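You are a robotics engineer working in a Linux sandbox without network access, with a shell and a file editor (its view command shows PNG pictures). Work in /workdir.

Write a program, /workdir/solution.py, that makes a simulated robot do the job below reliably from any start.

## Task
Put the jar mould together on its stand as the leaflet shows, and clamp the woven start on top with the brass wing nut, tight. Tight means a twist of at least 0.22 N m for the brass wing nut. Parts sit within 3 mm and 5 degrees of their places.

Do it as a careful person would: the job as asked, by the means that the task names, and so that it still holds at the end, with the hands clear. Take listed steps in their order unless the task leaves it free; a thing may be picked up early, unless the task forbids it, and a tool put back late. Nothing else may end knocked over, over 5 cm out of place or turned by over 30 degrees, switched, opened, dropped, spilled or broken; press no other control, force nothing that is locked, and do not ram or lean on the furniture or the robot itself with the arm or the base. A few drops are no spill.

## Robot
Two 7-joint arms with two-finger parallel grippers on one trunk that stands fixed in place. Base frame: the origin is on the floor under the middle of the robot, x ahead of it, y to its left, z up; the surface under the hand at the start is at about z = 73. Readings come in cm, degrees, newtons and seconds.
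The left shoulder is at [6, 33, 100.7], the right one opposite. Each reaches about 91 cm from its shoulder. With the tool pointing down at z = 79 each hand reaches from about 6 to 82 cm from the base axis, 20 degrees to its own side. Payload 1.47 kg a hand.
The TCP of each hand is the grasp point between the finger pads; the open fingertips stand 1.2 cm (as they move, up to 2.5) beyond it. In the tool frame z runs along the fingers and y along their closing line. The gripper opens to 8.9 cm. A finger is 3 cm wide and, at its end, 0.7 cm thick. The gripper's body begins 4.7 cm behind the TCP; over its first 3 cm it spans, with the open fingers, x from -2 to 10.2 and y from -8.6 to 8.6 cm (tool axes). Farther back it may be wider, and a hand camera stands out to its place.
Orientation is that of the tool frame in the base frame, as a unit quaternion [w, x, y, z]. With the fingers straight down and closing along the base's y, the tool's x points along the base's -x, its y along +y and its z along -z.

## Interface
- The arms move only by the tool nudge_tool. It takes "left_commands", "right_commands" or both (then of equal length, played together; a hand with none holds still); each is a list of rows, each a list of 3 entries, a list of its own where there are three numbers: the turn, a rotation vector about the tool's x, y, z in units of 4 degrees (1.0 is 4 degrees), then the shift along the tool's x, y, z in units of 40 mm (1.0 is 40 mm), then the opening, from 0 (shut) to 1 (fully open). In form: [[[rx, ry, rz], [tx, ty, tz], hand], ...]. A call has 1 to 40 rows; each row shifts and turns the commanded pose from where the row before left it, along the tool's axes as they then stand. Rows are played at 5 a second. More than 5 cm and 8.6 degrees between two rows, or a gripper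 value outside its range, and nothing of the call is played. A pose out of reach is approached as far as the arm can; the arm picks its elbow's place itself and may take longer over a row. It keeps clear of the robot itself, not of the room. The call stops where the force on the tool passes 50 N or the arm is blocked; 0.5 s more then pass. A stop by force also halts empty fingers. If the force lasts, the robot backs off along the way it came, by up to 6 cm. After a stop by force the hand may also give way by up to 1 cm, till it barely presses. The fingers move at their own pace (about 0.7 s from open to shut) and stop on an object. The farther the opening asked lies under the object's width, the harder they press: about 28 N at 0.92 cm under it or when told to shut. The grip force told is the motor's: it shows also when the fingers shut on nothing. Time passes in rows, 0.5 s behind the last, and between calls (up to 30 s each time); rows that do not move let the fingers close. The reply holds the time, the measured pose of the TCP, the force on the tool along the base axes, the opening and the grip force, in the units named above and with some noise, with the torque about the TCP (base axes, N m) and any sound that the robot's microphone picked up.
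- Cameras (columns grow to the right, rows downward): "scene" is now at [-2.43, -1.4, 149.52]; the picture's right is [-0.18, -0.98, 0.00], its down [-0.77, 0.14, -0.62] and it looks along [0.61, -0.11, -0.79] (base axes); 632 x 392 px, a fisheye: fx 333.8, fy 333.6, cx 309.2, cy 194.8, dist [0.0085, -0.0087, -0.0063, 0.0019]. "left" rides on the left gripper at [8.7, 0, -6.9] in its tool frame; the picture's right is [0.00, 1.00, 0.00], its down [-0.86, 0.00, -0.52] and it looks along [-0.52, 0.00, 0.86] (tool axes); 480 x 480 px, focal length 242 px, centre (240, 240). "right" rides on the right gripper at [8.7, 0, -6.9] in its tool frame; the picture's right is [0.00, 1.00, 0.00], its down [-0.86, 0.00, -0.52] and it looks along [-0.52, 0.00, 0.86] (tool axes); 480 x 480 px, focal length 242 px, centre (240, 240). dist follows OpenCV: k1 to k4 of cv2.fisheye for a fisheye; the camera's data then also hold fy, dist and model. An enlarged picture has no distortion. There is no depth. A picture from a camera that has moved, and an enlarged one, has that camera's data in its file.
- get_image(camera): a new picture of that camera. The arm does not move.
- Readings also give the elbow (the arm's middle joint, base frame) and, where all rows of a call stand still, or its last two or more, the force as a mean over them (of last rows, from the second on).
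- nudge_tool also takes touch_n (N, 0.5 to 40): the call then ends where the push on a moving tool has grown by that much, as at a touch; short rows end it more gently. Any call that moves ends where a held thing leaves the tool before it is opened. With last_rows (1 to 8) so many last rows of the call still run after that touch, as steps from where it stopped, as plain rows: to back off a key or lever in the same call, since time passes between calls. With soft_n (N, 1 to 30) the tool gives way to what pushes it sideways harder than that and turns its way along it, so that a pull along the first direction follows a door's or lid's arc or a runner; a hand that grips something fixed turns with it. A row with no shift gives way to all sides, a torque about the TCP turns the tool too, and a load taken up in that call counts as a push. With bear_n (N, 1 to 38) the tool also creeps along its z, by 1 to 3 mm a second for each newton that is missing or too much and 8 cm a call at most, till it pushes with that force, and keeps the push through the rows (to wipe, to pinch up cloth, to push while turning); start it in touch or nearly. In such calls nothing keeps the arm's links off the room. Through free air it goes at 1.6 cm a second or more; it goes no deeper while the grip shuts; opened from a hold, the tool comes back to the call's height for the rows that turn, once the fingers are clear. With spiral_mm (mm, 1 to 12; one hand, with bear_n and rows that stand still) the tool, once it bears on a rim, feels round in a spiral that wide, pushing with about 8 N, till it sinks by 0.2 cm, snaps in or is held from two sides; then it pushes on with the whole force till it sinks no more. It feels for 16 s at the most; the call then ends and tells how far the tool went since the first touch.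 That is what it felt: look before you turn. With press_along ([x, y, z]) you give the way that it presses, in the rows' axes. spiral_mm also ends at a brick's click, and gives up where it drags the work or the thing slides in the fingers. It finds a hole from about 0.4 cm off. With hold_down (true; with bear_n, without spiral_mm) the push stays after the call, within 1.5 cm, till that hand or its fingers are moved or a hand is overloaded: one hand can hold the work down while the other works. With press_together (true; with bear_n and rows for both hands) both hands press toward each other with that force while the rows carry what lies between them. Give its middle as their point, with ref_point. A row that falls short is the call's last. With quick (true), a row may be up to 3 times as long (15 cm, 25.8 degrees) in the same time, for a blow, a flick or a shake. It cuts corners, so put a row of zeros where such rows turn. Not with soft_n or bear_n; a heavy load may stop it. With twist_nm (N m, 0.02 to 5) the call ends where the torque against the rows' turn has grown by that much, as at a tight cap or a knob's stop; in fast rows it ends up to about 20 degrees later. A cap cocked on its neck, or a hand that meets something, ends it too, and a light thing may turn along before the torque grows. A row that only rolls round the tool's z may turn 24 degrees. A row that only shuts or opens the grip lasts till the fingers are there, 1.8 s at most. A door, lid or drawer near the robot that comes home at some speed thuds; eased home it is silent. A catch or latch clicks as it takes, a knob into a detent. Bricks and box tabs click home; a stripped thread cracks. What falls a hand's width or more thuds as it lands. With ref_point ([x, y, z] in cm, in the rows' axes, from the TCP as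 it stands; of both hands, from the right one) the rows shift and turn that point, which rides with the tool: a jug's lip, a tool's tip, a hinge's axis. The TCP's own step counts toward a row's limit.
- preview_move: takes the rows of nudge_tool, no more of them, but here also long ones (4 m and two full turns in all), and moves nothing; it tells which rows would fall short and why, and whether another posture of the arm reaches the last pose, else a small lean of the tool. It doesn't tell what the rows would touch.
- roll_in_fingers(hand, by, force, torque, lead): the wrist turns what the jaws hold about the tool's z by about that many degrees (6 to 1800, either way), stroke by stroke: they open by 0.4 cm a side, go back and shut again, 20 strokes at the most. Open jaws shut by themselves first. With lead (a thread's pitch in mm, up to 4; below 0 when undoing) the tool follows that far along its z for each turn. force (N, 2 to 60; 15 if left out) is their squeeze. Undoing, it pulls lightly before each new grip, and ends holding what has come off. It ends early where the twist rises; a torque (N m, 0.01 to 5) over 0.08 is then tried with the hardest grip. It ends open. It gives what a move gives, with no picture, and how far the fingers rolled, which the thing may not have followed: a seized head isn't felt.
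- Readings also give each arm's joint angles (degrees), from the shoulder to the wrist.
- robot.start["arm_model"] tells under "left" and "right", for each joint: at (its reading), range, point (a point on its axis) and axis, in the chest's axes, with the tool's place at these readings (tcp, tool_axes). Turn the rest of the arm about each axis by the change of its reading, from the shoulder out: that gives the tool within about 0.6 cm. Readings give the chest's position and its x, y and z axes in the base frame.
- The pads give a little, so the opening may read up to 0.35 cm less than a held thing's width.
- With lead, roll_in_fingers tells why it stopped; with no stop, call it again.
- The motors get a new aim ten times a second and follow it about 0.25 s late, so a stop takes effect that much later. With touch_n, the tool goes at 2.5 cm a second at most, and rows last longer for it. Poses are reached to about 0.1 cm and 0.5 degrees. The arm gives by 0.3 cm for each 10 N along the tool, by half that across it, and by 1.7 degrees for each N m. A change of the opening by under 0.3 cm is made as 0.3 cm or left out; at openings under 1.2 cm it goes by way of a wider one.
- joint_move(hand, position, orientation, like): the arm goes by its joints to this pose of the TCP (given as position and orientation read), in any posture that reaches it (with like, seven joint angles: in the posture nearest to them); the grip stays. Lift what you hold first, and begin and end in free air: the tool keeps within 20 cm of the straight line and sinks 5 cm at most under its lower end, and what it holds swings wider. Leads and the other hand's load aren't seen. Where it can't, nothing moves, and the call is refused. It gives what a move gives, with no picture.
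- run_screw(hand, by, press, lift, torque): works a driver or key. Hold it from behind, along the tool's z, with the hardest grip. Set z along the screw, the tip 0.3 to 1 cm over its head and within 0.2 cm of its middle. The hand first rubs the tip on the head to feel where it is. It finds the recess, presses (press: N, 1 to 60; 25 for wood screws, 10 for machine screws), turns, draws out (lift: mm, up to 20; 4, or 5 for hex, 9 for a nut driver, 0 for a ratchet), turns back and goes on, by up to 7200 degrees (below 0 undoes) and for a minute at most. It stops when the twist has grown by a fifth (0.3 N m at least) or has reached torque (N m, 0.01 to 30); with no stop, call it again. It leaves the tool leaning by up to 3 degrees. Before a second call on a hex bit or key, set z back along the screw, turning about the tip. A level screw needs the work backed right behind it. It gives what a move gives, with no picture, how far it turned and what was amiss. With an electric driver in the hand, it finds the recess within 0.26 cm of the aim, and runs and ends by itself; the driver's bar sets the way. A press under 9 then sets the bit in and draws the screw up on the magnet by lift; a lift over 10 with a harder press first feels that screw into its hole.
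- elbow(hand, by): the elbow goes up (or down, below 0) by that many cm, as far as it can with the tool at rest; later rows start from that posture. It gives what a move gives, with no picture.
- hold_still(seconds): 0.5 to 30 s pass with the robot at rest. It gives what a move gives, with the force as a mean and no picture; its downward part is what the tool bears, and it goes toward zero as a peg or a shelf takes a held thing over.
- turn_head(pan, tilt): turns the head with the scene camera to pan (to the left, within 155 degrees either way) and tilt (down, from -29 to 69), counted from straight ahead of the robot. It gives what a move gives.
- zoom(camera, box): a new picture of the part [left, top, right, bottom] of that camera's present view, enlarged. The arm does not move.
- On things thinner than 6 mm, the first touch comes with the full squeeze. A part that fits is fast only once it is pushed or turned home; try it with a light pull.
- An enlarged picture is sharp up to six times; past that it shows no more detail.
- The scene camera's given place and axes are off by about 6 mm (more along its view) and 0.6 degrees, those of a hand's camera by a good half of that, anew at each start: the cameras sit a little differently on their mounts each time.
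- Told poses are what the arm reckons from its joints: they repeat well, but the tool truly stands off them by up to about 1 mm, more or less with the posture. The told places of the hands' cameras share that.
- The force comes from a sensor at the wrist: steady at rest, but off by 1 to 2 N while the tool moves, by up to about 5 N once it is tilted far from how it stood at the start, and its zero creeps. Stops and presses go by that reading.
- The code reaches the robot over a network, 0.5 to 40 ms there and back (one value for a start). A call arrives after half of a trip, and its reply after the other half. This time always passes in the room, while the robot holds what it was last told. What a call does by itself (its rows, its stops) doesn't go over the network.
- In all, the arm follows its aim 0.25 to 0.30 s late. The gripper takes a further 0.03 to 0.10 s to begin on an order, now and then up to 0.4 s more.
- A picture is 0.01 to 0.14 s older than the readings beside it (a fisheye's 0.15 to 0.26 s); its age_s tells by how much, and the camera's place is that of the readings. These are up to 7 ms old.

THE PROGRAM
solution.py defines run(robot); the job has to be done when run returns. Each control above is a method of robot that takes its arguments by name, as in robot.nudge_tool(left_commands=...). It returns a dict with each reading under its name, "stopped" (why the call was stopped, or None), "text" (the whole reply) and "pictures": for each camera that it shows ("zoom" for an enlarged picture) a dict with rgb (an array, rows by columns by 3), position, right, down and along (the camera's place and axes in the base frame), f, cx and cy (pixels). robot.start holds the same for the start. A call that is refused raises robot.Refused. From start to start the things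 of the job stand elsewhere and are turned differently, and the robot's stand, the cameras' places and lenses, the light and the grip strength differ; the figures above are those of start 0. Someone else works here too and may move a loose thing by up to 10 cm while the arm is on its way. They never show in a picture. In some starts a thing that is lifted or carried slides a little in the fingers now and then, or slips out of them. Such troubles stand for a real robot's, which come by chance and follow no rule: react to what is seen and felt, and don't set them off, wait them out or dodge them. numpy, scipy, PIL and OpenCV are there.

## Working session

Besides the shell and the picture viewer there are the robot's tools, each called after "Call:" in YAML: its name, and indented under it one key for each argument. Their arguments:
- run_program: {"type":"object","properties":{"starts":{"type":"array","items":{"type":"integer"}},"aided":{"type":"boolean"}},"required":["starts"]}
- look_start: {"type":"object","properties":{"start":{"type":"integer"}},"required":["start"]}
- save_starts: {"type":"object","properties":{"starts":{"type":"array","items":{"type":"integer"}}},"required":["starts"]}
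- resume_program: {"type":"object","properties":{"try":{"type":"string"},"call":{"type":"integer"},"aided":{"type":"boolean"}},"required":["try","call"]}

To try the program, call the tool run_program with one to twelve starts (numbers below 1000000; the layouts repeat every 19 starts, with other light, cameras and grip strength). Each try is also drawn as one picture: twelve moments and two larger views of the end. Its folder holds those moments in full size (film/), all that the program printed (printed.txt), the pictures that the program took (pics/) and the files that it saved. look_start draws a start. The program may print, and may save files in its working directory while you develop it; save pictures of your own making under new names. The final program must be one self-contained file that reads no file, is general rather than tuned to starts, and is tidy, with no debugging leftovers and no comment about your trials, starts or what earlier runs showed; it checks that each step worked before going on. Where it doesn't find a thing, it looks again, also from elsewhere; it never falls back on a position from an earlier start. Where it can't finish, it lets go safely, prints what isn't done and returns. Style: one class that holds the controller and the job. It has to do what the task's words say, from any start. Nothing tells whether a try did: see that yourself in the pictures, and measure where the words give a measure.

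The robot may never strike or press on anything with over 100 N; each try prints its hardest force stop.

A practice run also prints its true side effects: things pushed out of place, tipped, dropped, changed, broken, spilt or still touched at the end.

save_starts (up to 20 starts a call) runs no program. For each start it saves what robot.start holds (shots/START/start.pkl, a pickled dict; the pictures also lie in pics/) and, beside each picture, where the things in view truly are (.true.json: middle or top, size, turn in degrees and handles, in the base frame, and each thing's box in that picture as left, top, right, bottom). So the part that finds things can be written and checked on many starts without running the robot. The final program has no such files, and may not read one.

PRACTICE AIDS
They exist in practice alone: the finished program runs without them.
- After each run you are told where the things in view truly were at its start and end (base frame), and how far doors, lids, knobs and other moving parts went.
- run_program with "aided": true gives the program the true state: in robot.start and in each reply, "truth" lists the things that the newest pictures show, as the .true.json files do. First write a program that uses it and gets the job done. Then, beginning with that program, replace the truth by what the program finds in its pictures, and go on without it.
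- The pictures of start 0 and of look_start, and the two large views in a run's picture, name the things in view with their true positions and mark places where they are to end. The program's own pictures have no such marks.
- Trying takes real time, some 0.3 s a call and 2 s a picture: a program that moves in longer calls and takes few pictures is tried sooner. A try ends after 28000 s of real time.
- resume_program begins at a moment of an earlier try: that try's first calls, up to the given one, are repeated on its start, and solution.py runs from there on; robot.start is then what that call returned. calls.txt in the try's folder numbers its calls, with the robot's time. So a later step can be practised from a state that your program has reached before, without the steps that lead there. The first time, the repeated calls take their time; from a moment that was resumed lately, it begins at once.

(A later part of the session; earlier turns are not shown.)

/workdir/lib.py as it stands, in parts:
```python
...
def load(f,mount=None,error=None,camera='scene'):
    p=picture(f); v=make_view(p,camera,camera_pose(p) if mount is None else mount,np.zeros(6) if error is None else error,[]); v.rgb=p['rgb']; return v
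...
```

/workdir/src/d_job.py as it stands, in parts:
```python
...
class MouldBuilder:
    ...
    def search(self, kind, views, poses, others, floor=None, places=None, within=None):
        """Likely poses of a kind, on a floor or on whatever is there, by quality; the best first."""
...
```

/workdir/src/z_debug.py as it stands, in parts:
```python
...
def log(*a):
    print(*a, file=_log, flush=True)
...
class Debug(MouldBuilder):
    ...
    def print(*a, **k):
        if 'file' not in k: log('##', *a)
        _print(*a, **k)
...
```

```bash
cd /workdir && cat src/c_arm.py
```

```text
# ---------------------------------------------------------------- the arms and the room they need

SIDE = {'left': 1, 'right': -1}
OTHER = {'left': 'right', 'right': 'left'}
SHOULDER = {hand: np.array([6, 33 * side, 100.7]) for hand, side in SIDE.items()}
WRIST_BACK, WRIST_OFFSET, ARM_LENGTH = 24.7, 7.6, 64.9
MOST_TILT, MOST_ROLL = 92, 158
STAND_OFF = 1.5           # how far from a part the fingertips come to rest
HAND_CAMERA = frame(Y, (-0.857, 0, -0.515), (-0.515, 0, 0.857), (8.7, 0, -6.9))    # in the tool frame

CELL = 0.2
MAP_CORNER, MAP_SHAPE = np.array([0, -100]), (600, 1000)
LEEWAYS = ((0, -0.06), (0.6, 0.6), (1.2, 1.4), (2.4, 3.0))    # sideways and upward, by level

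HAND_BODY = surface([box((-2.2, 3.2), (-5.2, 5.2), (-16, -4.7)), box((-5.5, -2), (-1.5, 1.5), (-12.5, -8)),
                     box((8, 11), (-1.4, 1.4), (-10, -6.4)), box((3, 8), (-.5, .5), (-12, -9)),
                     lathe((4, -22), (4, -16))], 1.8)


def tip_reach(gap):
    """How far the fingertips stand beyond the TCP; they swing forward as they shut."""
    return np.sqrt(5.5 ** 2 - (np.asarray(gap) / 2 - 0.9) ** 2) - 3.0


def finger_points(gap, width):
    """Points, in the tool frame, on the room that the fingers sweep in shutting from gap to width."""
    tip, inner, outer = tip_reach(width), width / 2 + 0.1, gap / 2
    section = [(inner, tip), ((inner + outer) / 2 + 0.35, tip), (outer + 0.7, tip),
               (inner, tip - 1.2), (outer + 1.3, tip - 1.2), (outer + 1.3, tip - 2.8),
               (outer + 1.3, tip - 4.4)]
    knuckle, elbow = 5.5 + 0.35 * gap, -3.6 - 0.37 * gap
    linkage = [(knuckle, elbow), ((knuckle + outer + 1.3) / 2, (elbow + tip - 4.4) / 2)]
    return np.array([(x, side * y, z) for side in (-1, 1)
                     for xs, corners in ((np.linspace(-1.55, 1.55, 6), section), ((-1, 1), linkage))
                     for x in xs for y, z in corners])


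def finger_things(tool, gap):
    """The fingers as things that hide others from the hand's camera."""
    things = []
    for side in (-1, 1):
        inner, outer = side * gap / 2, side * (gap / 2 + 1.4)
        bodies = [box((-1.7, 1.7), (inner, outer), (-5, tip_reach(gap) + 0.1)),
                  box((-1.3, 1.3), (inner, side * 9), (-7, -2.5)),
                  box((-2, 3.3), (0, side * 9), (-9, -4.6))]
        things.append(Record(pose=tool, kind=Record(bodies=bodies, centre=np.zeros(3), radius=5.0)))
    return things


def arm_state(hand, at, axis):
    """For tool places and directions: how many cm of reach are left, and the forearm's direction."""
    out = at - WRIST_BACK * axis - SHOULDER[hand]
    along = dot(out, axis)
    across = norm(out - along[..., None] * axis, axis=-1)
    spare = ARM_LENGTH - np.hypot(across - WRIST_OFFSET, along)
    elbow = np.sqrt(spare.clip(0, 30))[..., None] * np.array([0, 2.8 * SIDE[hand], 3.0])
    return spare, unit(out - elbow)


def coordinates(hand, T):
    """Place, lean and roll of a tool. The roll is 0 in the middle of the last joint's range."""
    axis = T[..., :3, 2]
    _, forearm = arm_state(hand, T[..., :3, 3], axis)
    roll = -np.degrees(np.arctan2(dot(forearm, T[..., :3, 1]), dot(forearm, T[..., :3, 0])))
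    lean = unit(axis[..., :2]) * np.radians(angle_between(axis, -Z))[..., None]
    return np.concatenate([T[..., :3, 3], lean, roll[..., None]], -1)


def tool_at(hand, c):
    """The tool poses with these coordinates."""
    tilt = norm(c[..., 3:5], axis=-1, keepdims=True)
    axis = np.concatenate([np.sin(tilt) * unit(c[..., 3:5]), -np.cos(tilt)], -1)
    _, forearm = arm_state(hand, c[..., :3], axis)
    sideways, roll = unit(np.cross(axis, forearm)), np.radians(c[..., 5:])
    x = np.cos(roll) * np.cross(sideways, axis) + np.sin(roll) * sideways
    return frame(x, np.cross(axis, x), axis, c[..., :3])


def distance(a, b):
    """About how far the hand's outer parts move between two sets of coordinates."""
    change = a - b
    return norm(change[..., :3], axis=-1) + 15 * norm(change[..., 3:5], axis=-1) + 0.15 * abs(change[..., 5])


def between(a, b, step):
    return np.linspace(a, b, int(distance(a, b) / step) + 2)[1:]


def strain(hand, T, least_spare=0.8):
    """What tool poses cost the arm; infinite where it cannot take them."""
    at, axis = T[..., :3, 3], T[..., :3, 2]
    spare, forearm = arm_state(hand, at, axis)
    tilt, bend = angle_between(axis, -Z), angle_between(axis, forearm)
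    roll, wrist = abs(coordinates(hand, T)[..., 5]), at - WRIST_BACK * axis
    apart = norm(wrist - SHOULDER[OTHER[hand]], axis=-1)
    cost = ((tilt / 32) ** 2 + 0.3 * (3 - spare).clip(0) + (roll - 120).clip(0) / 30
            + (45 - bend).clip(0) / 10 + (bend - 125).clip(0) / 10 + (45 - apart).clip(0) / 5)
    able = ((spare > least_spare) & (spare < 47) & (tilt < MOST_TILT) & (roll < MOST_ROLL)
            & (bend > 22) & (wrist[..., 0] > 14) & (apart > 30))
    return np.where(able, cost, np.inf)


def raise_map(heights, T, body):
    """Raises a height map to the top of a solid."""
    corners = (apply(T, body.corners)[:, :2] - MAP_CORNER) / CELL
    low = corners.min(0).clip(0, MAP_SHAPE).astype(int)
    high = (corners.max(0) + 2).clip(0, MAP_SHAPE).astype(int)
    window = slice(low[0], high[0]), slice(low[1], high[1])
    cells = np.moveaxis(np.mgrid[window], 0, -1) * CELL + MAP_CORNER
    planes = body.planes @ inv(T)
    rise = np.where(abs(planes[:, 2]) < 1e-6, 1e-6, planes[:, 2])
    level = -(cells @ planes[:, :2].T + planes[:, 3]) / rise
    top, bottom = level[..., rise > 0].min(-1), level[..., rise < 0].max(-1)
    heights[window] = np.maximum(heights[window], np.where(top >= bottom, top, 0))


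def height_maps(things, table):
    """The height of whatever stands at each place, widened and raised by each level's leeway."""
    heights, maps = np.full(MAP_SHAPE, table, np.float32), []
    for level, (sideways, upward) in enumerate(LEEWAYS):
        for thing in things if level < 2 else ():
            for body in thing.kind.guards if level else thing.kind.bodies:
                raise_map(heights, thing.pose, body)
        disc = cv2.getStructuringElement(cv2.MORPH_ELLIPSE, (2 * round(sideways / CELL) + 1,) * 2)
        maps.append(cv2.dilate(heights, disc) + upward)
    return np.array(maps)


def room(maps, level, points):
    """How high points are over a level's map."""
    cells = ((points[..., :2] - MAP_CORNER) / CELL + 0.5).clip(0, np.subtract(MAP_SHAPE, 1)).astype(int)
    return points[..., 2] - maps[level, cells[..., 0], cells[..., 1]]


def least_room(maps, level, poses, points):
    """For each of a stack of poses, the least room under a set of points that rides with it."""
    to_cells = np.diag([1 / CELL, 1 / CELL, 1, 1])[:3] @ pose((*(CELL / 2 - MAP_CORNER), 0))
    rows = np.swapaxes(to_cells @ poses, 0, 1).astype(np.float32)
    i, j, z = rows @ np.c_[points, np.ones(len(points))].T.astype(np.float32)
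    cells = i.clip(0, MAP_SHAPE[0] - 1).astype(np.int32) + np.int32(MAP_SHAPE[0] * level)[..., None]
    cells = cells * MAP_SHAPE[1] + j.clip(0, MAP_SHAPE[1] - 1).astype(np.int32)
    return (z - maps.take(cells)).min(1)


def is_free(maps, level, hand, tools, points):
    """For a stack of tool poses: whether these points of fingers and load, the hand and the arm have room."""
    level = np.broadcast_to(level, len(tools))
    free = least_room(maps, level, tools, points) > 0
    left = np.flatnonzero(free)
    for chunk in np.array_split(left, len(left) // 300 + 1):
        T = tools[chunk]
        _, forearm = arm_state(hand, T[:, :3, 3], T[:, :3, 2])
        link = unit(forearm - dot(forearm, T[:, :3, 2])[:, None] * T[:, :3, 2])
        wrist = apply(T, -WRIST_BACK * Z)
        arm = np.stack([wrist - offset * link - back * forearm for offset, back in (
            (0, 0), (4, 0), (8, 0), (8, 4), (8, 8), (8, 12), (8, 16))], 1)
        free[chunk] = ((least_room(maps, level[chunk].clip(1), T, HAND_BODY) > 0)
                       & (room(maps, 3, arm).min(1) > 4))
    return free


def waypoints(ends):
    """Coordinates that a route may pass: round each end, and scattered between the ends."""
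    chance, count = np.random.default_rng(0), 700
    around = np.vstack([ring(5, z, range(0, 360, 45)) for z in (1, 5)]
                       + [z * Z for z in (2, 5, 9, 14, 20)])
    progress = chance.uniform(-0.15, 1.15, (count, 1)) + np.outer(chance.normal(0, 0.3, count),
                                                                  (0, 0, 0, 1, 1, 1))
    scatter = chance.normal(0, (9, 9, 7, 0.1, 0.1, 8), (count, 6)) * chance.uniform(0.1, 1.3, (count, 1))
    scatter[:, 2] = abs(scatter[:, 2])
    return np.vstack([end + np.c_[around, 0 * around] for end in ends]
                     + [ends[0] + progress.clip(0, 1) * (ends[1] - ends[0]) + scatter])


def route_with_leeway(maps, hand, start, goal, gap, load, wish):
    """Closely spaced tool poses from start to goal, or None.

    Away from its ends the route keeps the leeway of the level wished for. A load is carried low.
    """
    ends, points = coordinates(hand, np.array([start, goal])), np.vstack([finger_points(gap, gap), load])
    levels = [is_free(maps, np.arange(4), hand, np.array([T] * 4), points).sum() - 1 for T in (start, goal)]

    def passable(c):
        tools, near = tool_at(hand, c), distance(c[:, None], ends)
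        level = (levels + near / 4.5).min(1).clip(0, wish).astype(int)
        able = np.isfinite(strain(hand, tools, 0.4)) | (near[:, 0] < 5)
        return able & (is_free(maps, level, hand, tools, points) | (near.min(1) < 0.8))

    nodes = waypoints(ends)
    nodes = np.vstack([ends[0], nodes[passable(nodes)][:250], ends[1]])
    lengths = distance(nodes[:, None], nodes) + 3
    if len(load):
        height = least_room(maps, np.zeros(len(nodes)), tool_at(hand, nodes), load)
        lengths *= 1 + (height[:, None] + height).clip(0) / 40
    ahead, cost, came_from = 1.4 * lengths[-1], np.full(len(nodes), np.inf), {}
    cost[0], lengths[:, 0] = 0, np.inf
    for _ in range(2500):
        offers = cost[:, None] + lengths + ahead
        i, j = np.unravel_index(offers.argmin(), offers.shape)
        if np.isinf(offers[i, j]):
            break
        if all(passable(between(nodes[i], nodes[j], step)).all() for step in (3.0, 0.8)):
            cost[j], came_from[j] = cost[i] + lengths[i, j], i
            lengths[:, j] = np.inf
        elif j < len(nodes) - 1:
            ahead[j] += 3
        lengths[i, j] = np.inf
        if np.isfinite(cost[-1]):
            legs = []
            while j:
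                legs.insert(0, between(nodes[came_from[j]], nodes[j], 2.6))
                j = came_from[j]
            return tool_at(hand, np.vstack([part for leg in legs for part in (leg, leg[-1])]))
    return None


def find_route(maps, hand, start, goal, gap, load):
    """A route with ample leeway if there is one, else one with little, else None."""
    routes = (route_with_leeway(maps, hand, start, goal, gap, load, wish)
              for wish in (2 if len(load) else 3, 1))
    return next((route for route in routes if route is not None), None)


def rows_through(start, poses, opening, step, turn):
    """Rows for nudge_tool that lead from a pose through others in straight lines."""
    rows = []
    for goal in poses:
        shift, rotation = goal[:3, 3] - start[:3, 3], turn_between(start, goal)
        count = int(max(norm(shift) / step, norm(rotation) / turn)) + 1
        for k in range(count):
            axes = pose(turn=rotation * k / count)[:3, :3] @ start[:3, :3]
            rows.append([(rotation @ axes / count / 4).tolist(), (shift @ axes / count / 4).tolist(),
                         float(opening)])
        start = goal
    return rows


# ---------------------------------------------------------------- grips

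def list_grips(kind):
    """All the sound ways to hold a kind of part, as tool poses in the part's frame, with their costs.

    Grips that differ only in place form a group; the more alike two groups, the nearer their numbers.
    """
    cloud, found = surface(kind.bodies, 0.2), []
    asides, depths = (a.ravel() for a in np.meshgrid(np.arange(-2, 3) * 0.55, np.arange(0.07, 1.7, 0.13)))
    for family, way in enumerate(kind.pinches):
        middle, tip = way.points.mean(0), tip_reach(way.width)
        sag = kind.weight * np.cross(way.closing, cloud.mean(0) - middle)
        leans = (10, 20, 30, 45, 58, 75, 90) + (105, 120, 135, 155) * way.all_needed
        for lean in (0, *leans, *np.negative(leans)):
            approach = apply(pose(turn=lean * way.closing), -Y if way.closing[2] else -Z)
            base = frame(np.cross(way.closing, approach), way.closing, approach, middle)
            points, contacts = apply(inv(base), cloud), apply(inv(base), way.points)
            across = abs(points[:, 1])
            beside = points[(across > way.width / 2 + 0.12) & (across < way.gap / 2 + 1.4)]
            for aside, depth in zip(asides, depths):
                inward = np.minimum(1.45 - abs(contacts[:, 0] - aside), depth - contacts[:, 2])
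                covered = (np.min if way.all_needed else np.mean)((0.3 + 1.6 * inward).clip(0, 1))
                blocked = ((abs(beside[:, 0] - aside) < 1.62) & (beside[:, 2] < depth + 0.1)).any()
                if covered < 0.3 or blocked or points[:, 2].min() < depth - tip - 4.2:
                    continue
                cost = (way.cost + 4 * (1 - covered) ** 2 + 10 * (way.all_needed and covered < 0.75)
                        + 0.15 * abs(aside) + 0.1 * abs(depth - 0.8))
                within = points[(abs(points[:, 0] - aside) < 2) & (across < way.gap / 2 + 1)]
                for flipped in (0, 1) if kind.symmetry == 1 or middle[1] else (0,):
                    found.append(dict(
                        tool=base @ pose((aside, 0, depth - tip), 180 * flipped * Z), cost=cost, sag=sag,
                        width=way.width, gap=way.gap, squeeze=way.squeeze, depth=depth - within[:, 2].min(),
                        group=2000 * family + 5 * lean + flipped, plain=not (family or lean or aside)))
    return Record(**{key: np.array([grip[key] for grip in found]) for key in found[0]})


def twins(kind, T):
    """The poses in which a part looks the same as in this one."""
    return np.array([T @ pose(turn=a * Z) for a in np.arange(kind.symmetry) * 360 / kind.symmetry])


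def grip_costs(maps, hand, grips, poses, manner):
    """What it costs to have each grip on a part in each of these poses; by grip and pose.

    The hand must be able to come and go along its axis, and to take the part along its way. The
    part's weight should not swing it round between the pads.
    """
    costs = strain(hand, poses @ grips.tool[:, None]) + (grips.sag @ poses[:, 2, :3].T / 3) ** 2
    for width, gap in np.unique(np.c_[grips.width, grips.gap], axis=0):
        fingers = finger_points(gap, width) * (1.1, 1, 1)
        rows, columns = np.nonzero(np.isfinite(costs) & (grips.width[:, None] == width))
        tools = poses[columns] @ grips.tool[rows]
        back = -tools[:, :3, 2] * (grips.depth[rows, None] + STAND_OFF)
        shifts = [manner.slack * Z + share * back for share in (0, 0.5, 1)]
        shifts += [offset_from(poses[columns], offset) for offset in manner.way]
        cost = costs[rows, columns]
        for shift in shifts:
            left = np.flatnonzero(np.isfinite(cost))
            T = moved(tools[left], shift[left])
            cost[left] = np.where(is_free(maps, 0, hand, T, fingers),
                                  np.maximum(cost[left], strain(hand, T)), np.inf)
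        for level in (0, 1):
            cost += 0.4 * (least_room(maps, level, tools, fingers) < 0)
        costs[rows, columns] = cost
    return costs


def offset_from(T, offset):
    """A step of a part's way in base axes: so far along the part's x, and so high."""
    return offset[0] * T[..., :3, 0] + offset[1] * Z


def lift_from(maps, part):
    """How far up a part has to go to be clear of what it stands in."""
    return max(2.5, 0.8 - room(maps, 0, apply(part.pose, part.kind.cloud)).min())


def best_of_groups(grips, costs):
    """Which grip of each sort is the cheapest."""
    order = np.argsort(costs)
    order = order[np.isfinite(costs[order])]
    return order[np.unique(grips.group[order], return_index=True)[1]]
```

```bash
cd /workdir && cat src/z_debug.py | sed -n 20,170p; cat lg3.sh; ls runs | tail -30
```

```text
def _p(T):
    f = lambda v, n: ','.join('%g' % (round(x, n) + 0) for x in v)
    return '(%s) ' % f(T[:3, 3], 2) + ('yaw%.0f' % np.degrees(np.arctan2(T[1, 0], T[0, 0])) if T[2, 2] > .998 else 'z(%s) x(%s)' % (f(T[:3, 2], 2), f(T[:3, 0], 2)))
_NAMES = {'wide stave': 'wide', 'narrow stave': 'narrow', 'core': 'core', 'hoop': 'neck hoop', 'woven start': 'woven jar', 'wing nut': 'wing nut'}
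_last = []; _find_route = find_route
def find_route(*a):
    r = _find_route(*a)
    if r is not None: _last[:] = [r]
    return r
class Debug(MouldBuilder):
    n = 0; calls = 0; quiet = False; trace = []; routes = []
    def t(self): return '[%d %.0fs]' % (self.calls, self.state['time'])
    def call(self, control, **kw):
        self.calls += 1
        r = super().call(control, **kw)
        if r.get('stopped'):
            h = 'left' if 'left_commands' in kw else 'right'
            log('     stop', self.t(), r['stopped'][11:60].replace(' hand): the force on the tool', ''), r[h + '_finger_gap'], self.held.part.pose[:3, 3].round(2) if self.held else r[h + '_position'])
        for l in r['text'].split('\n'):
            if 'out of reach' in l: h = l.split()[0]; log('     SHORT', self.t(), h, l[l.index('('):][:90], r[h + '_position'], r[h + '_joint angles'], r[h + '_elbow'])
        for l in r['text'].split('\n'):
            if 'leant' in l or 'struck' in l: log('     LEANT', self.t(), l)
        for h in HANDS:
            if h + '_commands' in kw or kw.get('hand') == h: self.trace.append((self.calls, h, self.tool(h), r[h + '_joint angles'], r[h + '_elbow']))
        if 'sound' in r['text'] or 'hear' in r['text']: log('     SOUND', self.t(), [l for l in r['text'].split('\n') if 'sound' in l or 'hear' in l])
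        if r.get('truth') and r['truth'] is not getattr(self, 'truth', None):
            self.truth = r['truth']; self.seen = getattr(self, 'seen', {})
            for t in self.truth:
                if any(k in t['name'] for k in ('core', 'neck hoop', 'woven jar', 'wing nut')):
                    old = self.seen.get(t['name']); self.seen[t['name']] = t['centre']
                    if old and norm(np.subtract(old, t['centre'])) > 1 and not (self.held and _NAMES[self.held.part.kind.name] in t['name']): log('     MOVED', self.t(), t['name'], old, t['centre'], t['tilt'])
        return r
    def in_reach(self, hand, goals):
        self.calls += 1
        ok = super().in_reach(hand, goals)
        if not ok: log('     not in reach', hand, coordinates(hand, np.array(goals)).round(2).tolist())
        return ok
    def true(self, thing):
        c = [t for t in getattr(self, 'truth', []) if _NAMES.get(thing.kind.name, '?') in t['name']]
        if not c: return ''
        t = min(c, key=lambda t: norm(t['centre'] - centre_of(thing)))
        return 'TRUE %s yaw %s tilt %s' % (t['centre'], t['yaw'], t['tilt'])
    def save(self, tag, views, things):
        self.n += 1
        cv2.imwrite('d%03d_%s.jpg' % (self.n, tag), np.hstack([cv2.resize(_draw(v, things), (480, 480)) for v in views]))
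        return 'd%03d' % self.n
    def refit(self, thing, views, *a):
        b = thing.pose; q = super().refit(thing, views, *a)
        if not self.quiet:
            log('   refit', self.t(), self.save(thing.kind.name[:4], views, [thing]), 'q %.2f' % q, 'd', (centre_of(thing) - apply(b, thing.kind.centre)).round(2), turn_between(b, thing.pose).round(1), 'at', thing.pose[:3, 3].round(2), self.true(thing))
        return q
    def confirm(self, hand, part, least):
        log('   CONFIRM', part.kind.name, least); super().confirm(hand, part, least)
    def bring(self, part, seat):
        if PROBE and seat.kind is CORE and not self.probed: self.probed[1] = 1; self.feel_for_core(seat)
        if PROBE and seat.kind is HOOP and 2 not in self.probed: self.probed[2] = 1; self.feel_for_core(self.seats[6])
        super().bring(part, seat)
    probed = {}
    late = None
    def feel(self, hand, shift, touch, step=0.5):
        if LATE and self.held and touch == 3.5 and self.last_pick.manner is not PLAIN:
            if self.late is None: self.late = Counter(); self.rng2 = np.random.default_rng(int(abs(self.errors['left'][0]) * 1e6))
            key = (self.held.part.kind.name, len(self.open_seats()))
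            if self.late[key] < LATE.get(key[0], 0) and (key[1] not in (10, 9)):
                self.late[key] += 1; self.drop_at = self.rng2.uniform(0.0, 0.8)
        return super().feel(hand, shift, touch, step)
    def hand_view(self, *a):
        self.last_views = getattr(self, 'last_views', [])[-1:] + [super().hand_view(*a)]
        return self.last_views[-1]
    def inspect(self, part, *a):
        self.quiet = True; b = part.pose; self.dump()
        try: ok = super().inspect(part, *a)
        finally: self.quiet = False
        log(' inspect', self.t(), part.kind.name, ok, 'SEAT' * len(a), self.save('insp', self.last_views, [part]), [round(float(quality(part, v, self.things)), 2) for v in self.last_views], getattr(self, 'explained', ''), 'from', b[:3, 3].round(0), 'to', _p(part.pose), self.true(part)); self.explained = ''
        return ok
    def explain(self, part, views):
        t = _time.process_time(); q = super().explain(part, views); self.explained = getattr(self, 'explained', '') + ' %.2f/%.0fs' % (q, _time.process_time() - t); return q
    def calibrate(self):
        super().calibrate()
        self.dump(); log('calibrated', self.t(), {k: e.round(2).tolist() for k, e in self.errors.items()}, 'table %.2f' % self.table)
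        log('   ', ' | '.join('%s %s' % (t.kind.name[:4], t.pose[:3, 3].round(2).tolist()) for t in self.things), 'yaw', turn_between(np.eye(4), self.stand.pose).round(2))
    def find_kit(self, views):
        if BLIND and not self.troubles: raise RuntimeError('forced blind')
        try: super().find_kit(views)
        finally: cv2.imwrite('kit%d.jpg' % len(self.troubles), np.hstack([_draw(v, self.things) for v in views])); log('kit', ' | '.join('%s %s' % (t.kind.name[:4], t.pose[:3, 3].round(1).tolist()) for t in self.things))
    def seeming_offset(self, hand, point):
        d = super().seeming_offset(hand, point); log('   offset', d.round(2), self.save('stand', self.last_views[-1:], [self.stand] + [p for p in self.all_of(*PARTS) if self.is_seated(p)])); return d
    def moves(self, part, seat):
        m = super().moves(part, seat); self.last_moves = m; return m
    def pick(self, hand, part, grip):
        m = self.last_pick = [m for m in self.last_moves if m.grip is grip][0]
        log('PICK', self.t(), part.kind.name, hand, 'group', grip.group, 'depth %.2f cost %.1f' % (grip.depth, m.cost), _p(part.pose), '->', 'REST' if m.manner is PLAIN else 'seat', _p(m.goal), 'j', [round(j) for j in self.state[hand + '_joint angles'][:3]])
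        super().pick(hand, part, grip); log('   held gap', self.held.gap, self.state[hand + '_grip_force'])
    def put(self, goal, manner):
        super().put(goal, manner); log('   put', self.t(), (self.held.part.pose - goal)[:3, 3].round(2), self.state[self.held.hand + '_wrist_force'])
    def twist(self, hand):
        t = super().twist(hand); log('     twist', t, self.tool(hand)[:3, 3], self.gap(hand), self.state[hand + '_wrist_force'], self.state[hand + '_joint angles'][6]); return t
    def dump(self):
        _pickle.dump(dict(things=[(t.kind.name, t.pose) for t in self.things], errors=self.errors, table=self.table, holes=self.holes, area=self.area and self.area.corners, failures=[(k.name, h, g) for k, h, g in self.failures]), open('state%d.pkl' % self.calls, 'wb'))
    def drag(self, part):
        d = self.drags(part); log('DRAG', self.t(), part.kind.name, _p(part.pose), len(d), d and (d[0].hand, round(d[0].cost, 1), d[0].shift.round(1), _p(d[0].tool))); self.dump()
        super().drag(part)
    def grasp(self, hand, *a):
        try: super().grasp(hand, *a)
        except RuntimeError: log('     gap', self.gap(hand), self.state[hand + '_grip_force'], self.tool(hand)[:3, 3]); raise
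    def set_aside(self):
        log('SET ASIDE', self.t()); super().set_aside()
    rng = None; dropped = None
    def travel(self, hand, goal):
        if FORCE and self.held and self.last_pick.manner is not PLAIN:
            if self.rng is None: self.rng = np.random.default_rng(int(abs(self.errors['left'][0]) * 1e6)); self.dropped = Counter()
            key = (self.held.part.kind.name, len(self.open_seats()))
            if self.dropped[key] < FORCE.get(key[0], 0):
                self.dropped[key] += 1; self.drop_at = self.rng.uniform(0.03, 1)
        j = self.state[hand + '_joint angles']; c = self.calls; _last.clear()
        try: super().travel(hand, goal)
        finally:
            k = self.state[hand + '_joint angles']
            if _last: self.routes.append((c, hand, _last[0], j, k, bool(self.held)))
            if j[5] > 0 > k[5]: log('     FLIP', self.t(), hand, j, k)
    def feel_for_core(self, seat):
        h = super().feel_for_core(seat); log('   FELT', self.t(), round(h, 2), self.true(Record(kind=CORE, pose=seat.pose))); return h
    drop_at = None
    def play(self, hand, rows, **options):
        if self.drop_at is not None:
            k = int(self.drop_at * len(rows)); self.drop_at = None; gap = self.held.grip.gap + 1
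            rows = rows[:k] + [[r[0], r[1], min(1, gap / FULL_GAP)] for r in rows[k:k + 3]]; self.gaps[hand] = min(gap, FULL_GAP)
            super().play(hand, rows, **options); log('FORCED DROP', self.t(), k, _p(self.held.part.pose)); self.lose_hold()
        return super().play(hand, rows, **options)
    def back_off(self):
        import sys, traceback
        log('BACK OFF', self.t()); self.dump(); super().back_off()
def run(robot):
    global _B, print
    _print = print
    def print(*a, **k):
        if 'file' not in k: log('##', *a)
        _print(*a, **k)
    _B = Debug(robot); t = _time.process_time()
    _B.do_job(); _pickle.dump((_B.trace, _B.routes), open('trace.pkl', 'wb')); log('END', _B.t(), 'cpu %.0f' % (_time.process_time() - t))
#!/bin/bash
# lg3.sh run first_call last_call : compact log between two call numbers
awk -v a=$2 -v b=$3 '{ if (match($0,/\[[0-9]+ [0-9]+s\]/)) { n=substr($0,RSTART+1)+0 } if (n>=a && n<=b) print }' runs/$1/log.txt | grep -v "held gap\|offset\|^   put\|BACK OFF\|twist\|SOUND" | awk '/refit/{ if ($0 ~ /q (0\.[789]|1\.)/) next } {print}' | sed 's/   */ /g; s/\. /./g; s/\[ /[/g; s/ TRUE / T/; s/ stave//; s/np.float64//; s/ [0-9]*s\]/]/; s/Trouble: //; s/ depth [0-9.]*//' | cut -c1-${4:-190}
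053_start125
053_start142
053_start16
053_start201
053_start38
053_start40
053_start55
053_start81
053_start86
053_start88
053_start90
054_start145
054_start146
054_start147
054_start148
054_start149
054_start150
054_start151
054_start152
054_start153
054_start154
055_start151
056_start155
056_start156
056_start157
056_start158
056_start159
056_start160
056_start161
056_start162
```

```bash
cd /workdir && ./lg3.sh 056_start157 1730 1835 220 | head -120
```

```text
 inspect [1738] wide False d108 [0.03, 0.05] 0.04/5s from [36.-2.75.] to (38.71,5.73,75.43) yaw-1 T[52.8, 0.2, 81.7] yaw 30.0 tilt 0
 inspect [1760] wide False SEAT d109 [0.27, 0.12] 0.19/3s from [46.-0.76.] to (44.87,-0.93,74.81) z(0.09,0.09,0.99) x(-0.89,0.45,0.05) T[49.0, -6.3, 81.7] yaw -90.0 tilt 0
 inspect [1776] wide False d110 [0.43, 0.02] 0.22/5s from [34.5.72.] to (41.4,0.02,75.74) z(0.04,0.11,0.99) x(-0.83,0.56,-0.03) T[49.0, -6.3, 81.7] yaw -90.0 tilt 0
 stop [1778] row 23 (left passed 8.84 [44.43, -12.81, 100.39]
## the right hand met something on its way.
 inspect [1799] wide False SEAT d111 [0.33, 0.08] 0.21/3s from [46.-0.76.] to (44.81,-0.83,75.11) z(0.11,0.08,0.99) x(-0.89,0.46,0.06) T[49.0, -6.3, 81.7] yaw -90.0 tilt 0
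 inspect [1822] wide False d112 [0.34, 0.76] 0.42/14s 0.45/13s 0.59/16s from [34.4.72.] to (43.89,-0.96,75.73) z(0.93,0.35,0.09) x(-0.31,0.65,0.7) T[52.8, 0.2, 81.7] yaw 30.0 tilt 0
 not in reach right [[52.84, 4.85, 95.13, -0.0, -0.0, -15.39]]
 not in reach right [[54.45, 3.61, 95.13, -0.0, -0.0, -2.28]]
 not in reach right [[55.69, 2.0, 95.13, -0.0, -0.0, 10.94]]
 stop [1827] row 33 (left passed 8.84 [54.88, -1.68, 95.56]
 inspect [1834] wide False SEAT d113 [0.12, 0.29] 0.21/3s from [46.-0.76.] to (46.53,0.73,74.41) z(-0.07,-0.1,0.99) x(-0.87,0.49,-0.01) T[52.8, 0.2, 81.7] yaw 30.0 tilt 0
```

```bash
cd /workdir && sed -n 1,60p runs/056_start157/calls.txt | cut -c1-200 | head -5; awk '$1+0>=1770 && $1+0<=1782' runs/056_start157/calls.txt | cut -c1-300; grep -n "^##\|LEANT\|FLIP\|SHORT" runs/056_start157/log.txt | cut -c1-230 | head -70
```

```text
1 3.1 s joint_move
2 5.6 s joint_move
3 6.7 s turn_head
4 6.7 s get_image
5 6.7 s zoom
1770 5782.9 s nudge_tool
1771 5783.1 s preview_move
1772 5788.5 s nudge_tool
1773 5788.6 s zoom
1774 5788.6 s preview_move
1775 5793.9 s nudge_tool
1776 5793.9 s zoom
1777 5799.1 s preview_move
1778 5805.2 s nudge_tool
1779 5811.5 s nudge_tool
1780 5816.5 s nudge_tool
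1781 5818.4 s joint_move
1782 5819.5 s turn_head
14:## Trouble: the wide stave slipped out of the fingers.
45:## Trouble: the wide stave slipped out of the fingers.
53:## Trouble: the fingertips touch nothing at the wide stave.
60:## Trouble: the fingertips touch nothing at the wide stave.
77:     FLIP [594 1944s] left [-4.4, -10.1, 1.5, 168.5, -7.8, 8.7, -3.5] [-65.1, -93.7, 107.5, 160.5, 10.3, -49.5, -85.9]
115:## Trouble: the wide stave is nowhere to be seen.
124:## Trouble: the fingertips touch nothing at the wide stave.
128:## Trouble: the fingertips touch nothing at the wide stave.
135:## Trouble: the fingertips touch nothing at the wide stave.
142:## Trouble: the fingertips touch nothing at the wide stave.
160:## Trouble: the fingertips touch nothing at the wide stave.
174:## Trouble: the wide stave is not where it was.
185:## Trouble: the right hand met something on its way.
199:## Trouble: the wide stave is nowhere to be seen.
210:## Trouble: the right hand met something on its way.
218:## Trouble: the fingertips touch nothing at the wide stave.
224:## Trouble: the fingertips touch nothing at the wide stave.
240:## Trouble: the wide stave is not where it was.
249:## Trouble: the wide stave is nowhere to be seen.
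260:## Trouble: the fingertips touch nothing at the wide stave.
266:## Trouble: the fingertips touch nothing at the wide stave.
277:## Trouble: the wide stave is nowhere to be seen.
286:## Trouble: the wide stave is not where it was.
295:## Trouble: the right hand met something on its way.
300:## Trouble: the fingertips touch nothing at the wide stave.
313:## Trouble: the fingertips touch nothing at the wide stave.
319:## Trouble: no hand can get at the wide stave.
324:## Trouble: the fingertips touch nothing at the wide stave.
330:## Trouble: the fingertips touch nothing at the wide stave.
336:## Trouble: the fingertips touch nothing at the wide stave.
340:## Trouble: the fingertips touch nothing at the wide stave.
342:## Not done: wide stave not seen in its place, narrow stave not seen in its place, narrow stave not seen in its place, narrow stave not seen in its place, core not seen in its place, hoop not seen in its place, woven start not
```

```bash
cd /workdir && cat > /tmp/st.py <<'E'
import re,glob,numpy as np
rows=[]
for f in sorted(glob.glob('runs/0[45]*/log.txt')):
    if int(f[5:8])<46: continue
    for l in open(f):
        if l.startswith(' inspect') and ' True ' in l and 'TRUE' in l:
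            m=re.search(r'\] (\w+ ?\w*) True (SEAT)? ?(d\d+) (\[.*?\]) (.*?) from .* to \((.*?)\) (.*) TRUE (\[.*?\]) yaw (\S+) tilt (\S+)',l)
            if not m: continue
            ex=re.findall(r'([\d.]+)/',m[5])
            if not ex: continue
            p=np.array(eval(m[6])); t=np.array(eval(m[8]))
            z=re.search(r'z\((.*?)\)',m[7]); z=np.array(eval(z[1])) if z else np.array([0,0,1.])
            h={'wide stave':5.7,'narrow stave':5.7,'core':6.3,'hoop':1.0,'woven start':.5,'wing nut':.9}[m[1].strip()]
            d=np.linalg.norm(p+h*z-t)
            rows.append((float(ex[-1]),len(ex),d,m[1],f[5:-8],m[3],m[4]))
rows.sort()
print(len(rows))
for r in rows:
    if r[0]<0.84: print('%.2f n%d d %.1f %s %s %s %s'%r)
print('bad high:',[ '%.2f n%d d %.1f %s %s %s %s'%r for r in rows if r[0]>=.84 and r[2]>3.2])
E
python3 /tmp/st.py
```

```text
417
0.60 n3 d 24.6 wide stave 056_start157 d195 [0.64, 0.28]
0.61 n3 d 24.5 wide stave 056_start157 d130 [0.71, 0.24]
0.61 n3 d 24.5 wide stave 056_start157 d073 [0.7, 0.27]
0.62 n3 d 6.5 wide stave 056_start157 d164 [0.52, 0.23]
0.62 n3 d 24.4 wide stave 056_start157 d191 [0.75, 0.29]
0.62 n3 d 24.5 wide stave 056_start157 d151 [0.7, 0.26]
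0.62 n3 d 24.5 wide stave 056_start157 d194 [0.73, 0.23]
0.62 n3 d 25.2 wide stave 056_start157 d148 [0.19, 0.65]
0.63 n3 d 24.5 wide stave 056_start157 d173 [0.74, 0.26]
0.64 n3 d 24.4 wide stave 056_start157 d183 [0.75, 0.29]
0.64 n3 d 24.4 wide stave 056_start157 d092 [0.71, 0.28]
0.64 n3 d 24.4 wide stave 056_start157 d078 [0.77, 0.27]
0.64 n3 d 24.5 wide stave 056_start157 d029 [0.66, 0.25]
0.64 n3 d 24.5 wide stave 056_start157 d082 [0.73, 0.3]
0.64 n3 d 96.9 core 054_start146 d148 [0.59, 0.69]
0.65 n3 d 6.6 wide stave 056_start157 d136 [0.0, 0.81]
0.65 n3 d 24.5 wide stave 056_start157 d074 [0.7, 0.23]
0.65 n3 d 24.5 wide stave 056_start157 d188 [0.75, 0.29]
0.66 n3 d 24.4 wide stave 056_start157 d127 [0.78, 0.28]
0.66 n3 d 24.5 wide stave 056_start157 d025 [0.7, 0.24]
0.66 n3 d 104.0 core 054_start146 d219 [0.73, 0.55]
0.67 n3 d 0.3 wing nut 049_start125 d001 [0.19, 0.36]
0.69 n3 d 4.0 wide stave 056_start157 d186 [0.66, 0.74]
0.70 n3 d 0.3 wing nut 050_start135 d001 [0.25, 0.59]
0.70 n3 d 3.8 wide stave 056_start157 d101 [0.57, 0.83]
0.74 n3 d 0.3 wing nut 050_start142 d069 [0.56, 0.85]
0.74 n3 d 0.3 wing nut 048_start109 d001 [0.69, 0.28]
0.76 n3 d 0.3 wing nut 054_start146 d040 [0.85, 0.55]
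0.77 n3 d 0.3 wing nut 049_start121 d001 [0.36, 0.74]
0.78 n3 d 0.2 wing nut 053_start125 d001 [0.28, 0.76]
0.79 n3 d 2.2 woven start 046_start99 d065 [0.91, 0.13]
0.80 n1 d 0.3 wing nut 056_start155 d001 [0.86, 0.73]
0.80 n1 d 1.1 core 047_start108 d056 [0.82, 0.79]
0.80 n3 d 112.1 core 054_start146 d085 [0.73, 0.79]
0.81 n1 d 0.3 wing nut 050_start139 d001 [0.61, 0.91]
0.81 n1 d 0.3 hoop 053_start40 d035 [0.91, 0.38]
0.81 n1 d 0.7 wide stave 047_start102 d048 [0.65, 0.97]
0.81 n1 d 1.3 core 047_start92 d047 [0.82, 0.79]
0.81 n1 d 89.8 core 054_start152 d076 [0.82, 0.8]
0.81 n2 d 0.3 woven start 054_start152 d043 [0.36, 0.69]
0.81 n3 d 0.4 wing nut 054_start146 d001 [0.37, 0.78]
0.82 n1 d 0.3 hoop 056_start161 d106 [0.97, 0.49]
0.82 n1 d 0.3 wing nut 046_start96 d103 [0.9, 0.75]
0.82 n1 d 0.3 wing nut 054_start152 d001 [0.81, 0.82]
0.82 n1 d 0.3 wing nut 056_start161 d001 [0.57, 0.94]
0.82 n1 d 0.6 narrow stave 047_start108 d028 [0.85, 0.79]
0.82 n1 d 0.9 wide stave 056_start159 d015 [0.88, 0.87]
0.82 n1 d 0.9 narrow stave 047_start108 d034 [0.94, 0.7]
0.82 n1 d 90.9 core 054_start152 d083 [0.76, 0.65]
0.82 n1 d 112.3 core 054_start146 d176 [0.75, 0.78]
0.82 n2 d 0.3 wing nut 050_start142 d068 [0.81, 0.78]
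0.82 n2 d 0.3 wing nut 053_start90 d001 [0.85, 0.5]
0.82 n2 d 0.4 wing nut 054_start147 d087 [0.73, 0.77]
0.82 n2 d 114.9 core 054_start146 d113 [0.8, 0.83]
0.82 n3 d 112.3 core 054_start146 d100 [0.57, 0.54]
0.83 n1 d 0.2 woven start 054_start146 d025 [0.8, 0.66]
0.83 n1 d 0.3 wing nut 056_start156 d094 [0.97, 0.71]
0.83 n1 d 0.3 wing nut 046_start90 d001 [0.73, 0.77]
0.83 n1 d 0.3 wing nut 048_start119 d001 [0.66, 0.94]
0.83 n1 d 0.4 wing nut 046_start92 d001 [0.85, 0.64]
0.83 n1 d 0.4 wing nut 049_start128 d001 [0.86, 0.78]
0.83 n1 d 0.5 core 054_start154 d076 [0.86, 0.79]
0.83 n1 d 0.6 hoop 046_start91 d052 [0.67, 0.36]
0.83 n1 d 1.0 core 047_start103 d054 [0.86, 0.8]
0.83 n2 d 0.3 wing nut 047_start108 d001 [0.91, 0.35]
0.83 n3 d 0.3 wing nut 049_start127 d028 [0.9, 0.92]
0.83 n3 d 103.9 core 054_start146 d239 [0.88, 0.63]
0.83 n3 d 112.3 core 054_start146 d222 [0.68, 0.57]
bad high: ['0.84 n1 d 115.1 core 054_start146 d205 [0.83, 0.85]', '0.84 n2 d 115.2 core 054_start146 d179 [0.85, 0.6]', '0.84 n3 d 115.3 core 054_start146 d212 [0.84, 0.47]', '0.85 n1 d 90.2 core 054_start152 d080 [0.86, 0.84]', '0.85 n2 d 115.5 core 054_start146 d209 [0.89, 0.82]', '0.86 n1 d 105.7 woven start 046_start99 d067 [0.71, 0.97]', '0.86 n3 d 111.9 core 054_start146 d200 [0.77, 0.88]', '0.86 n3 d 112.4 core 054_start146 d147 [0.8, 0.72]', '0.86 n3 d 115.1 core 054_start146 d173 [0.81, 0.85]', '0.87 n2 d 112.1 core 054_start146 d116 [0.83, 0.72]', '0.87 n2 d 112.3 core 054_start146 d119 [0.87, 0.83]', '0.89 n1 d 115.5 core 054_start146 d183 [0.89, 0.89]']
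```

```bash
cd /workdir && export OMP_NUM_THREADS=1 OPENBLAS_NUM_THREADS=1 && cat > /tmp/fl.py <<'E'
import sys,glob,pickle,numpy as np
sys.path.insert(0,'/workdir')
g={}
exec(''.join(open('/workdir/src/'+f).read() for f in ('a_models.py','b_vision.py','c_arm.py')),g)
arm_state,angle_between,coordinates,SHOULDER=g['arm_state'],g['angle_between'],g['coordinates'],g['SHOULDER']
R=[]
for f in sorted(glob.glob('/workdir/runs/056*/trace.pkl')):
    tr,routes=pickle.load(open(f,'rb'))
    for c,h,T,j,e in tr:
        sp,fa=arm_state(h,T[:3,3],T[:3,2]); b=angle_between(T[:3,2],fa)
        R.append((sp,b,j[5],j[3],angle_between(T[:3,2],np.array([0,0,-1.])),j[4]))
    for c,h,route,j,k,held in routes:
        if j[5]>0>k[5]:
            sp,fa=arm_state(h,route[:,:3,3],route[:,:3,2]); b=angle_between(route[:,:3,2],fa)
            print(f[14:-10],c,h,held,'j',j,'->',k)
            print('    spare',sp[::3].round(0),'\n    bend',b[::3].round(0),'\n    tilt',angle_between(route[::3,:3,2],np.array([0,0,-1.])).round(0))
R=np.array(R); R=R[R[:,2]>0]
for lo in range(0,50,5):
    m=(R[:,0]>=lo)&(R[:,0]<lo+5)
    if m.any(): d=(R[m,2]-R[m,1]); print(lo,m.sum(),'j6-bend pct',np.percentile(d,[0,2,50,98]).round(0),'min j6',R[m,2].min(),'min bend',R[m,1].min().round(0),'elbow',np.percentile(R[m,3],[50,100]).round(0))
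E
python3 /tmp/fl.py
```

```text
056_start156 85 right False j [57.4, 34.6, -31.2, 75.7, 17.7, 74.4, -19.0] -> [117.4, 44.4, -63.8, 152.2, 1.1, -18.7, 59.8]
    spare [ 9. 14. 20. 25. 29. 33. 35.] 
    bend [96. 86. 76. 67. 60. 56. 54.] 
    tilt [ 3. 11. 19. 28. 36. 44. 44.]
056_start157 592 left True j [-4.4, -10.1, 1.5, 168.5, -7.8, 8.7, -3.5] -> [-65.1, -93.7, 107.5, 160.5, 10.3, -49.5, -85.9]
    spare [44. 38. 33. 33. 38. 41. 43. 42. 41.] 
    bend [59. 66. 72. 69. 56. 45. 40. 44. 53.] 
    tilt [13. 13. 13. 17. 30. 42. 54. 66. 79.]
056_start158 417 right False j [51.8, 42.7, -59.1, 78.5, 36.5, 78.8, -22.4] -> [94.8, 28.7, -71.2, 155.5, -16.9, -12.2, -121.4]
    spare [10. 15. 20. 26. 31. 35. 38. 39. 39.] 
    bend [97. 91. 84. 79. 74. 71. 68. 60. 56.] 
    tilt [ 2.  8. 14. 20. 26. 32. 34. 34. 34.]
056_start158 568 right True j [12.6, 10.3, -32.8, 141.6, 47.1, 21.7, -70.0] -> [35.2, 41.2, -21.0, 134.0, 48.7, -62.4, -175.1]
    spare [34. 36. 36. 36. 35. 33. 33.] 
    bend [50. 45. 44. 47. 52. 56. 60.] 
    tilt [19. 27. 35. 44. 54. 60. 77.]
056_start158 666 right False j [36.9, 20.4, -18.3, 92.6, 6.6, 67.9, -42.8] -> [81.7, 22.2, -44.4, 135.1, -49.8, -6.0, 54.9]
    spare [13. 16. 20. 23. 25. 28. 30.] 
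    bend [96. 87. 78. 69. 63. 57. 51.] 
    tilt [ 3. 11. 19. 27. 31. 32. 33.]
056_start159 298 left False j [18.0, -56.6, -29.5, 125.6, -25.3, 105.7, -96.8] -> [42.6, 15.2, 6.2, 140.8, 29.1, -0.9, -27.4]
    spare [26. 29. 33. 36. 38. 40. 41. 41. 40. 38. 35. 32.] 
    bend [137. 127. 116. 106.  95.  86.  78.  71.  64.  59.  54.  49.] 
    tilt [ 1.  3.  5.  7.  9. 12. 14. 16. 18. 20. 22. 25.]
056_start161 355 right True j [58.4, 51.7, -8.0, 72.8, -12.4, 50.3, -121.5] -> [103.2, 82.1, -60.1, 120.9, 47.7, -22.3, 44.4]
    spare [ 7. 10. 12. 15. 17. 19. 20. 22. 23. 24. 25.] 
    bend [79. 75. 71. 67. 64. 61. 58. 57. 56. 56. 55.] 
    tilt [19. 25. 31. 37. 43. 49. 55. 61. 67. 73. 75.]
0 364 j6-bend pct [-27. -26. -20. -11.] min j6 49.4 min bend 73.0 elbow [60. 68.]
5 662 j6-bend pct [-41. -40. -26.  -7.] min j6 32.6 min bend 64.0 elbow [78. 88.]
10 911 j6-bend pct [-50. -43. -31.  -3.] min j6 15.4 min bend 59.0 elbow [ 95. 103.]
15 1044 j6-bend pct [-55. -44. -35. -17.] min j6 10.2 min bend 59.0 elbow [112. 116.]
20 848 j6-bend pct [-54. -43. -35.   5.] min j6 11.6 min bend 49.0 elbow [121. 128.]
25 777 j6-bend pct [-53. -43. -33. -12.] min j6 3.3 min bend 56.0 elbow [126. 138.]
30 258 j6-bend pct [-54. -52. -32.  30.] min j6 1.6 min bend 39.0 elbow [142. 148.]
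35 289 j6-bend pct [-57. -53. -30.  18.] min j6 1.8 min bend 28.0 elbow [152. 159.]
40 123 j6-bend pct [-51. -50. -22.  -5.] min j6 2.2 min bend 31.0 elbow [161. 168.]
45 45 j6-bend pct [-51. -51. -37.   6.] min j6 1.4 min bend 50.0 elbow [168. 171.]
```

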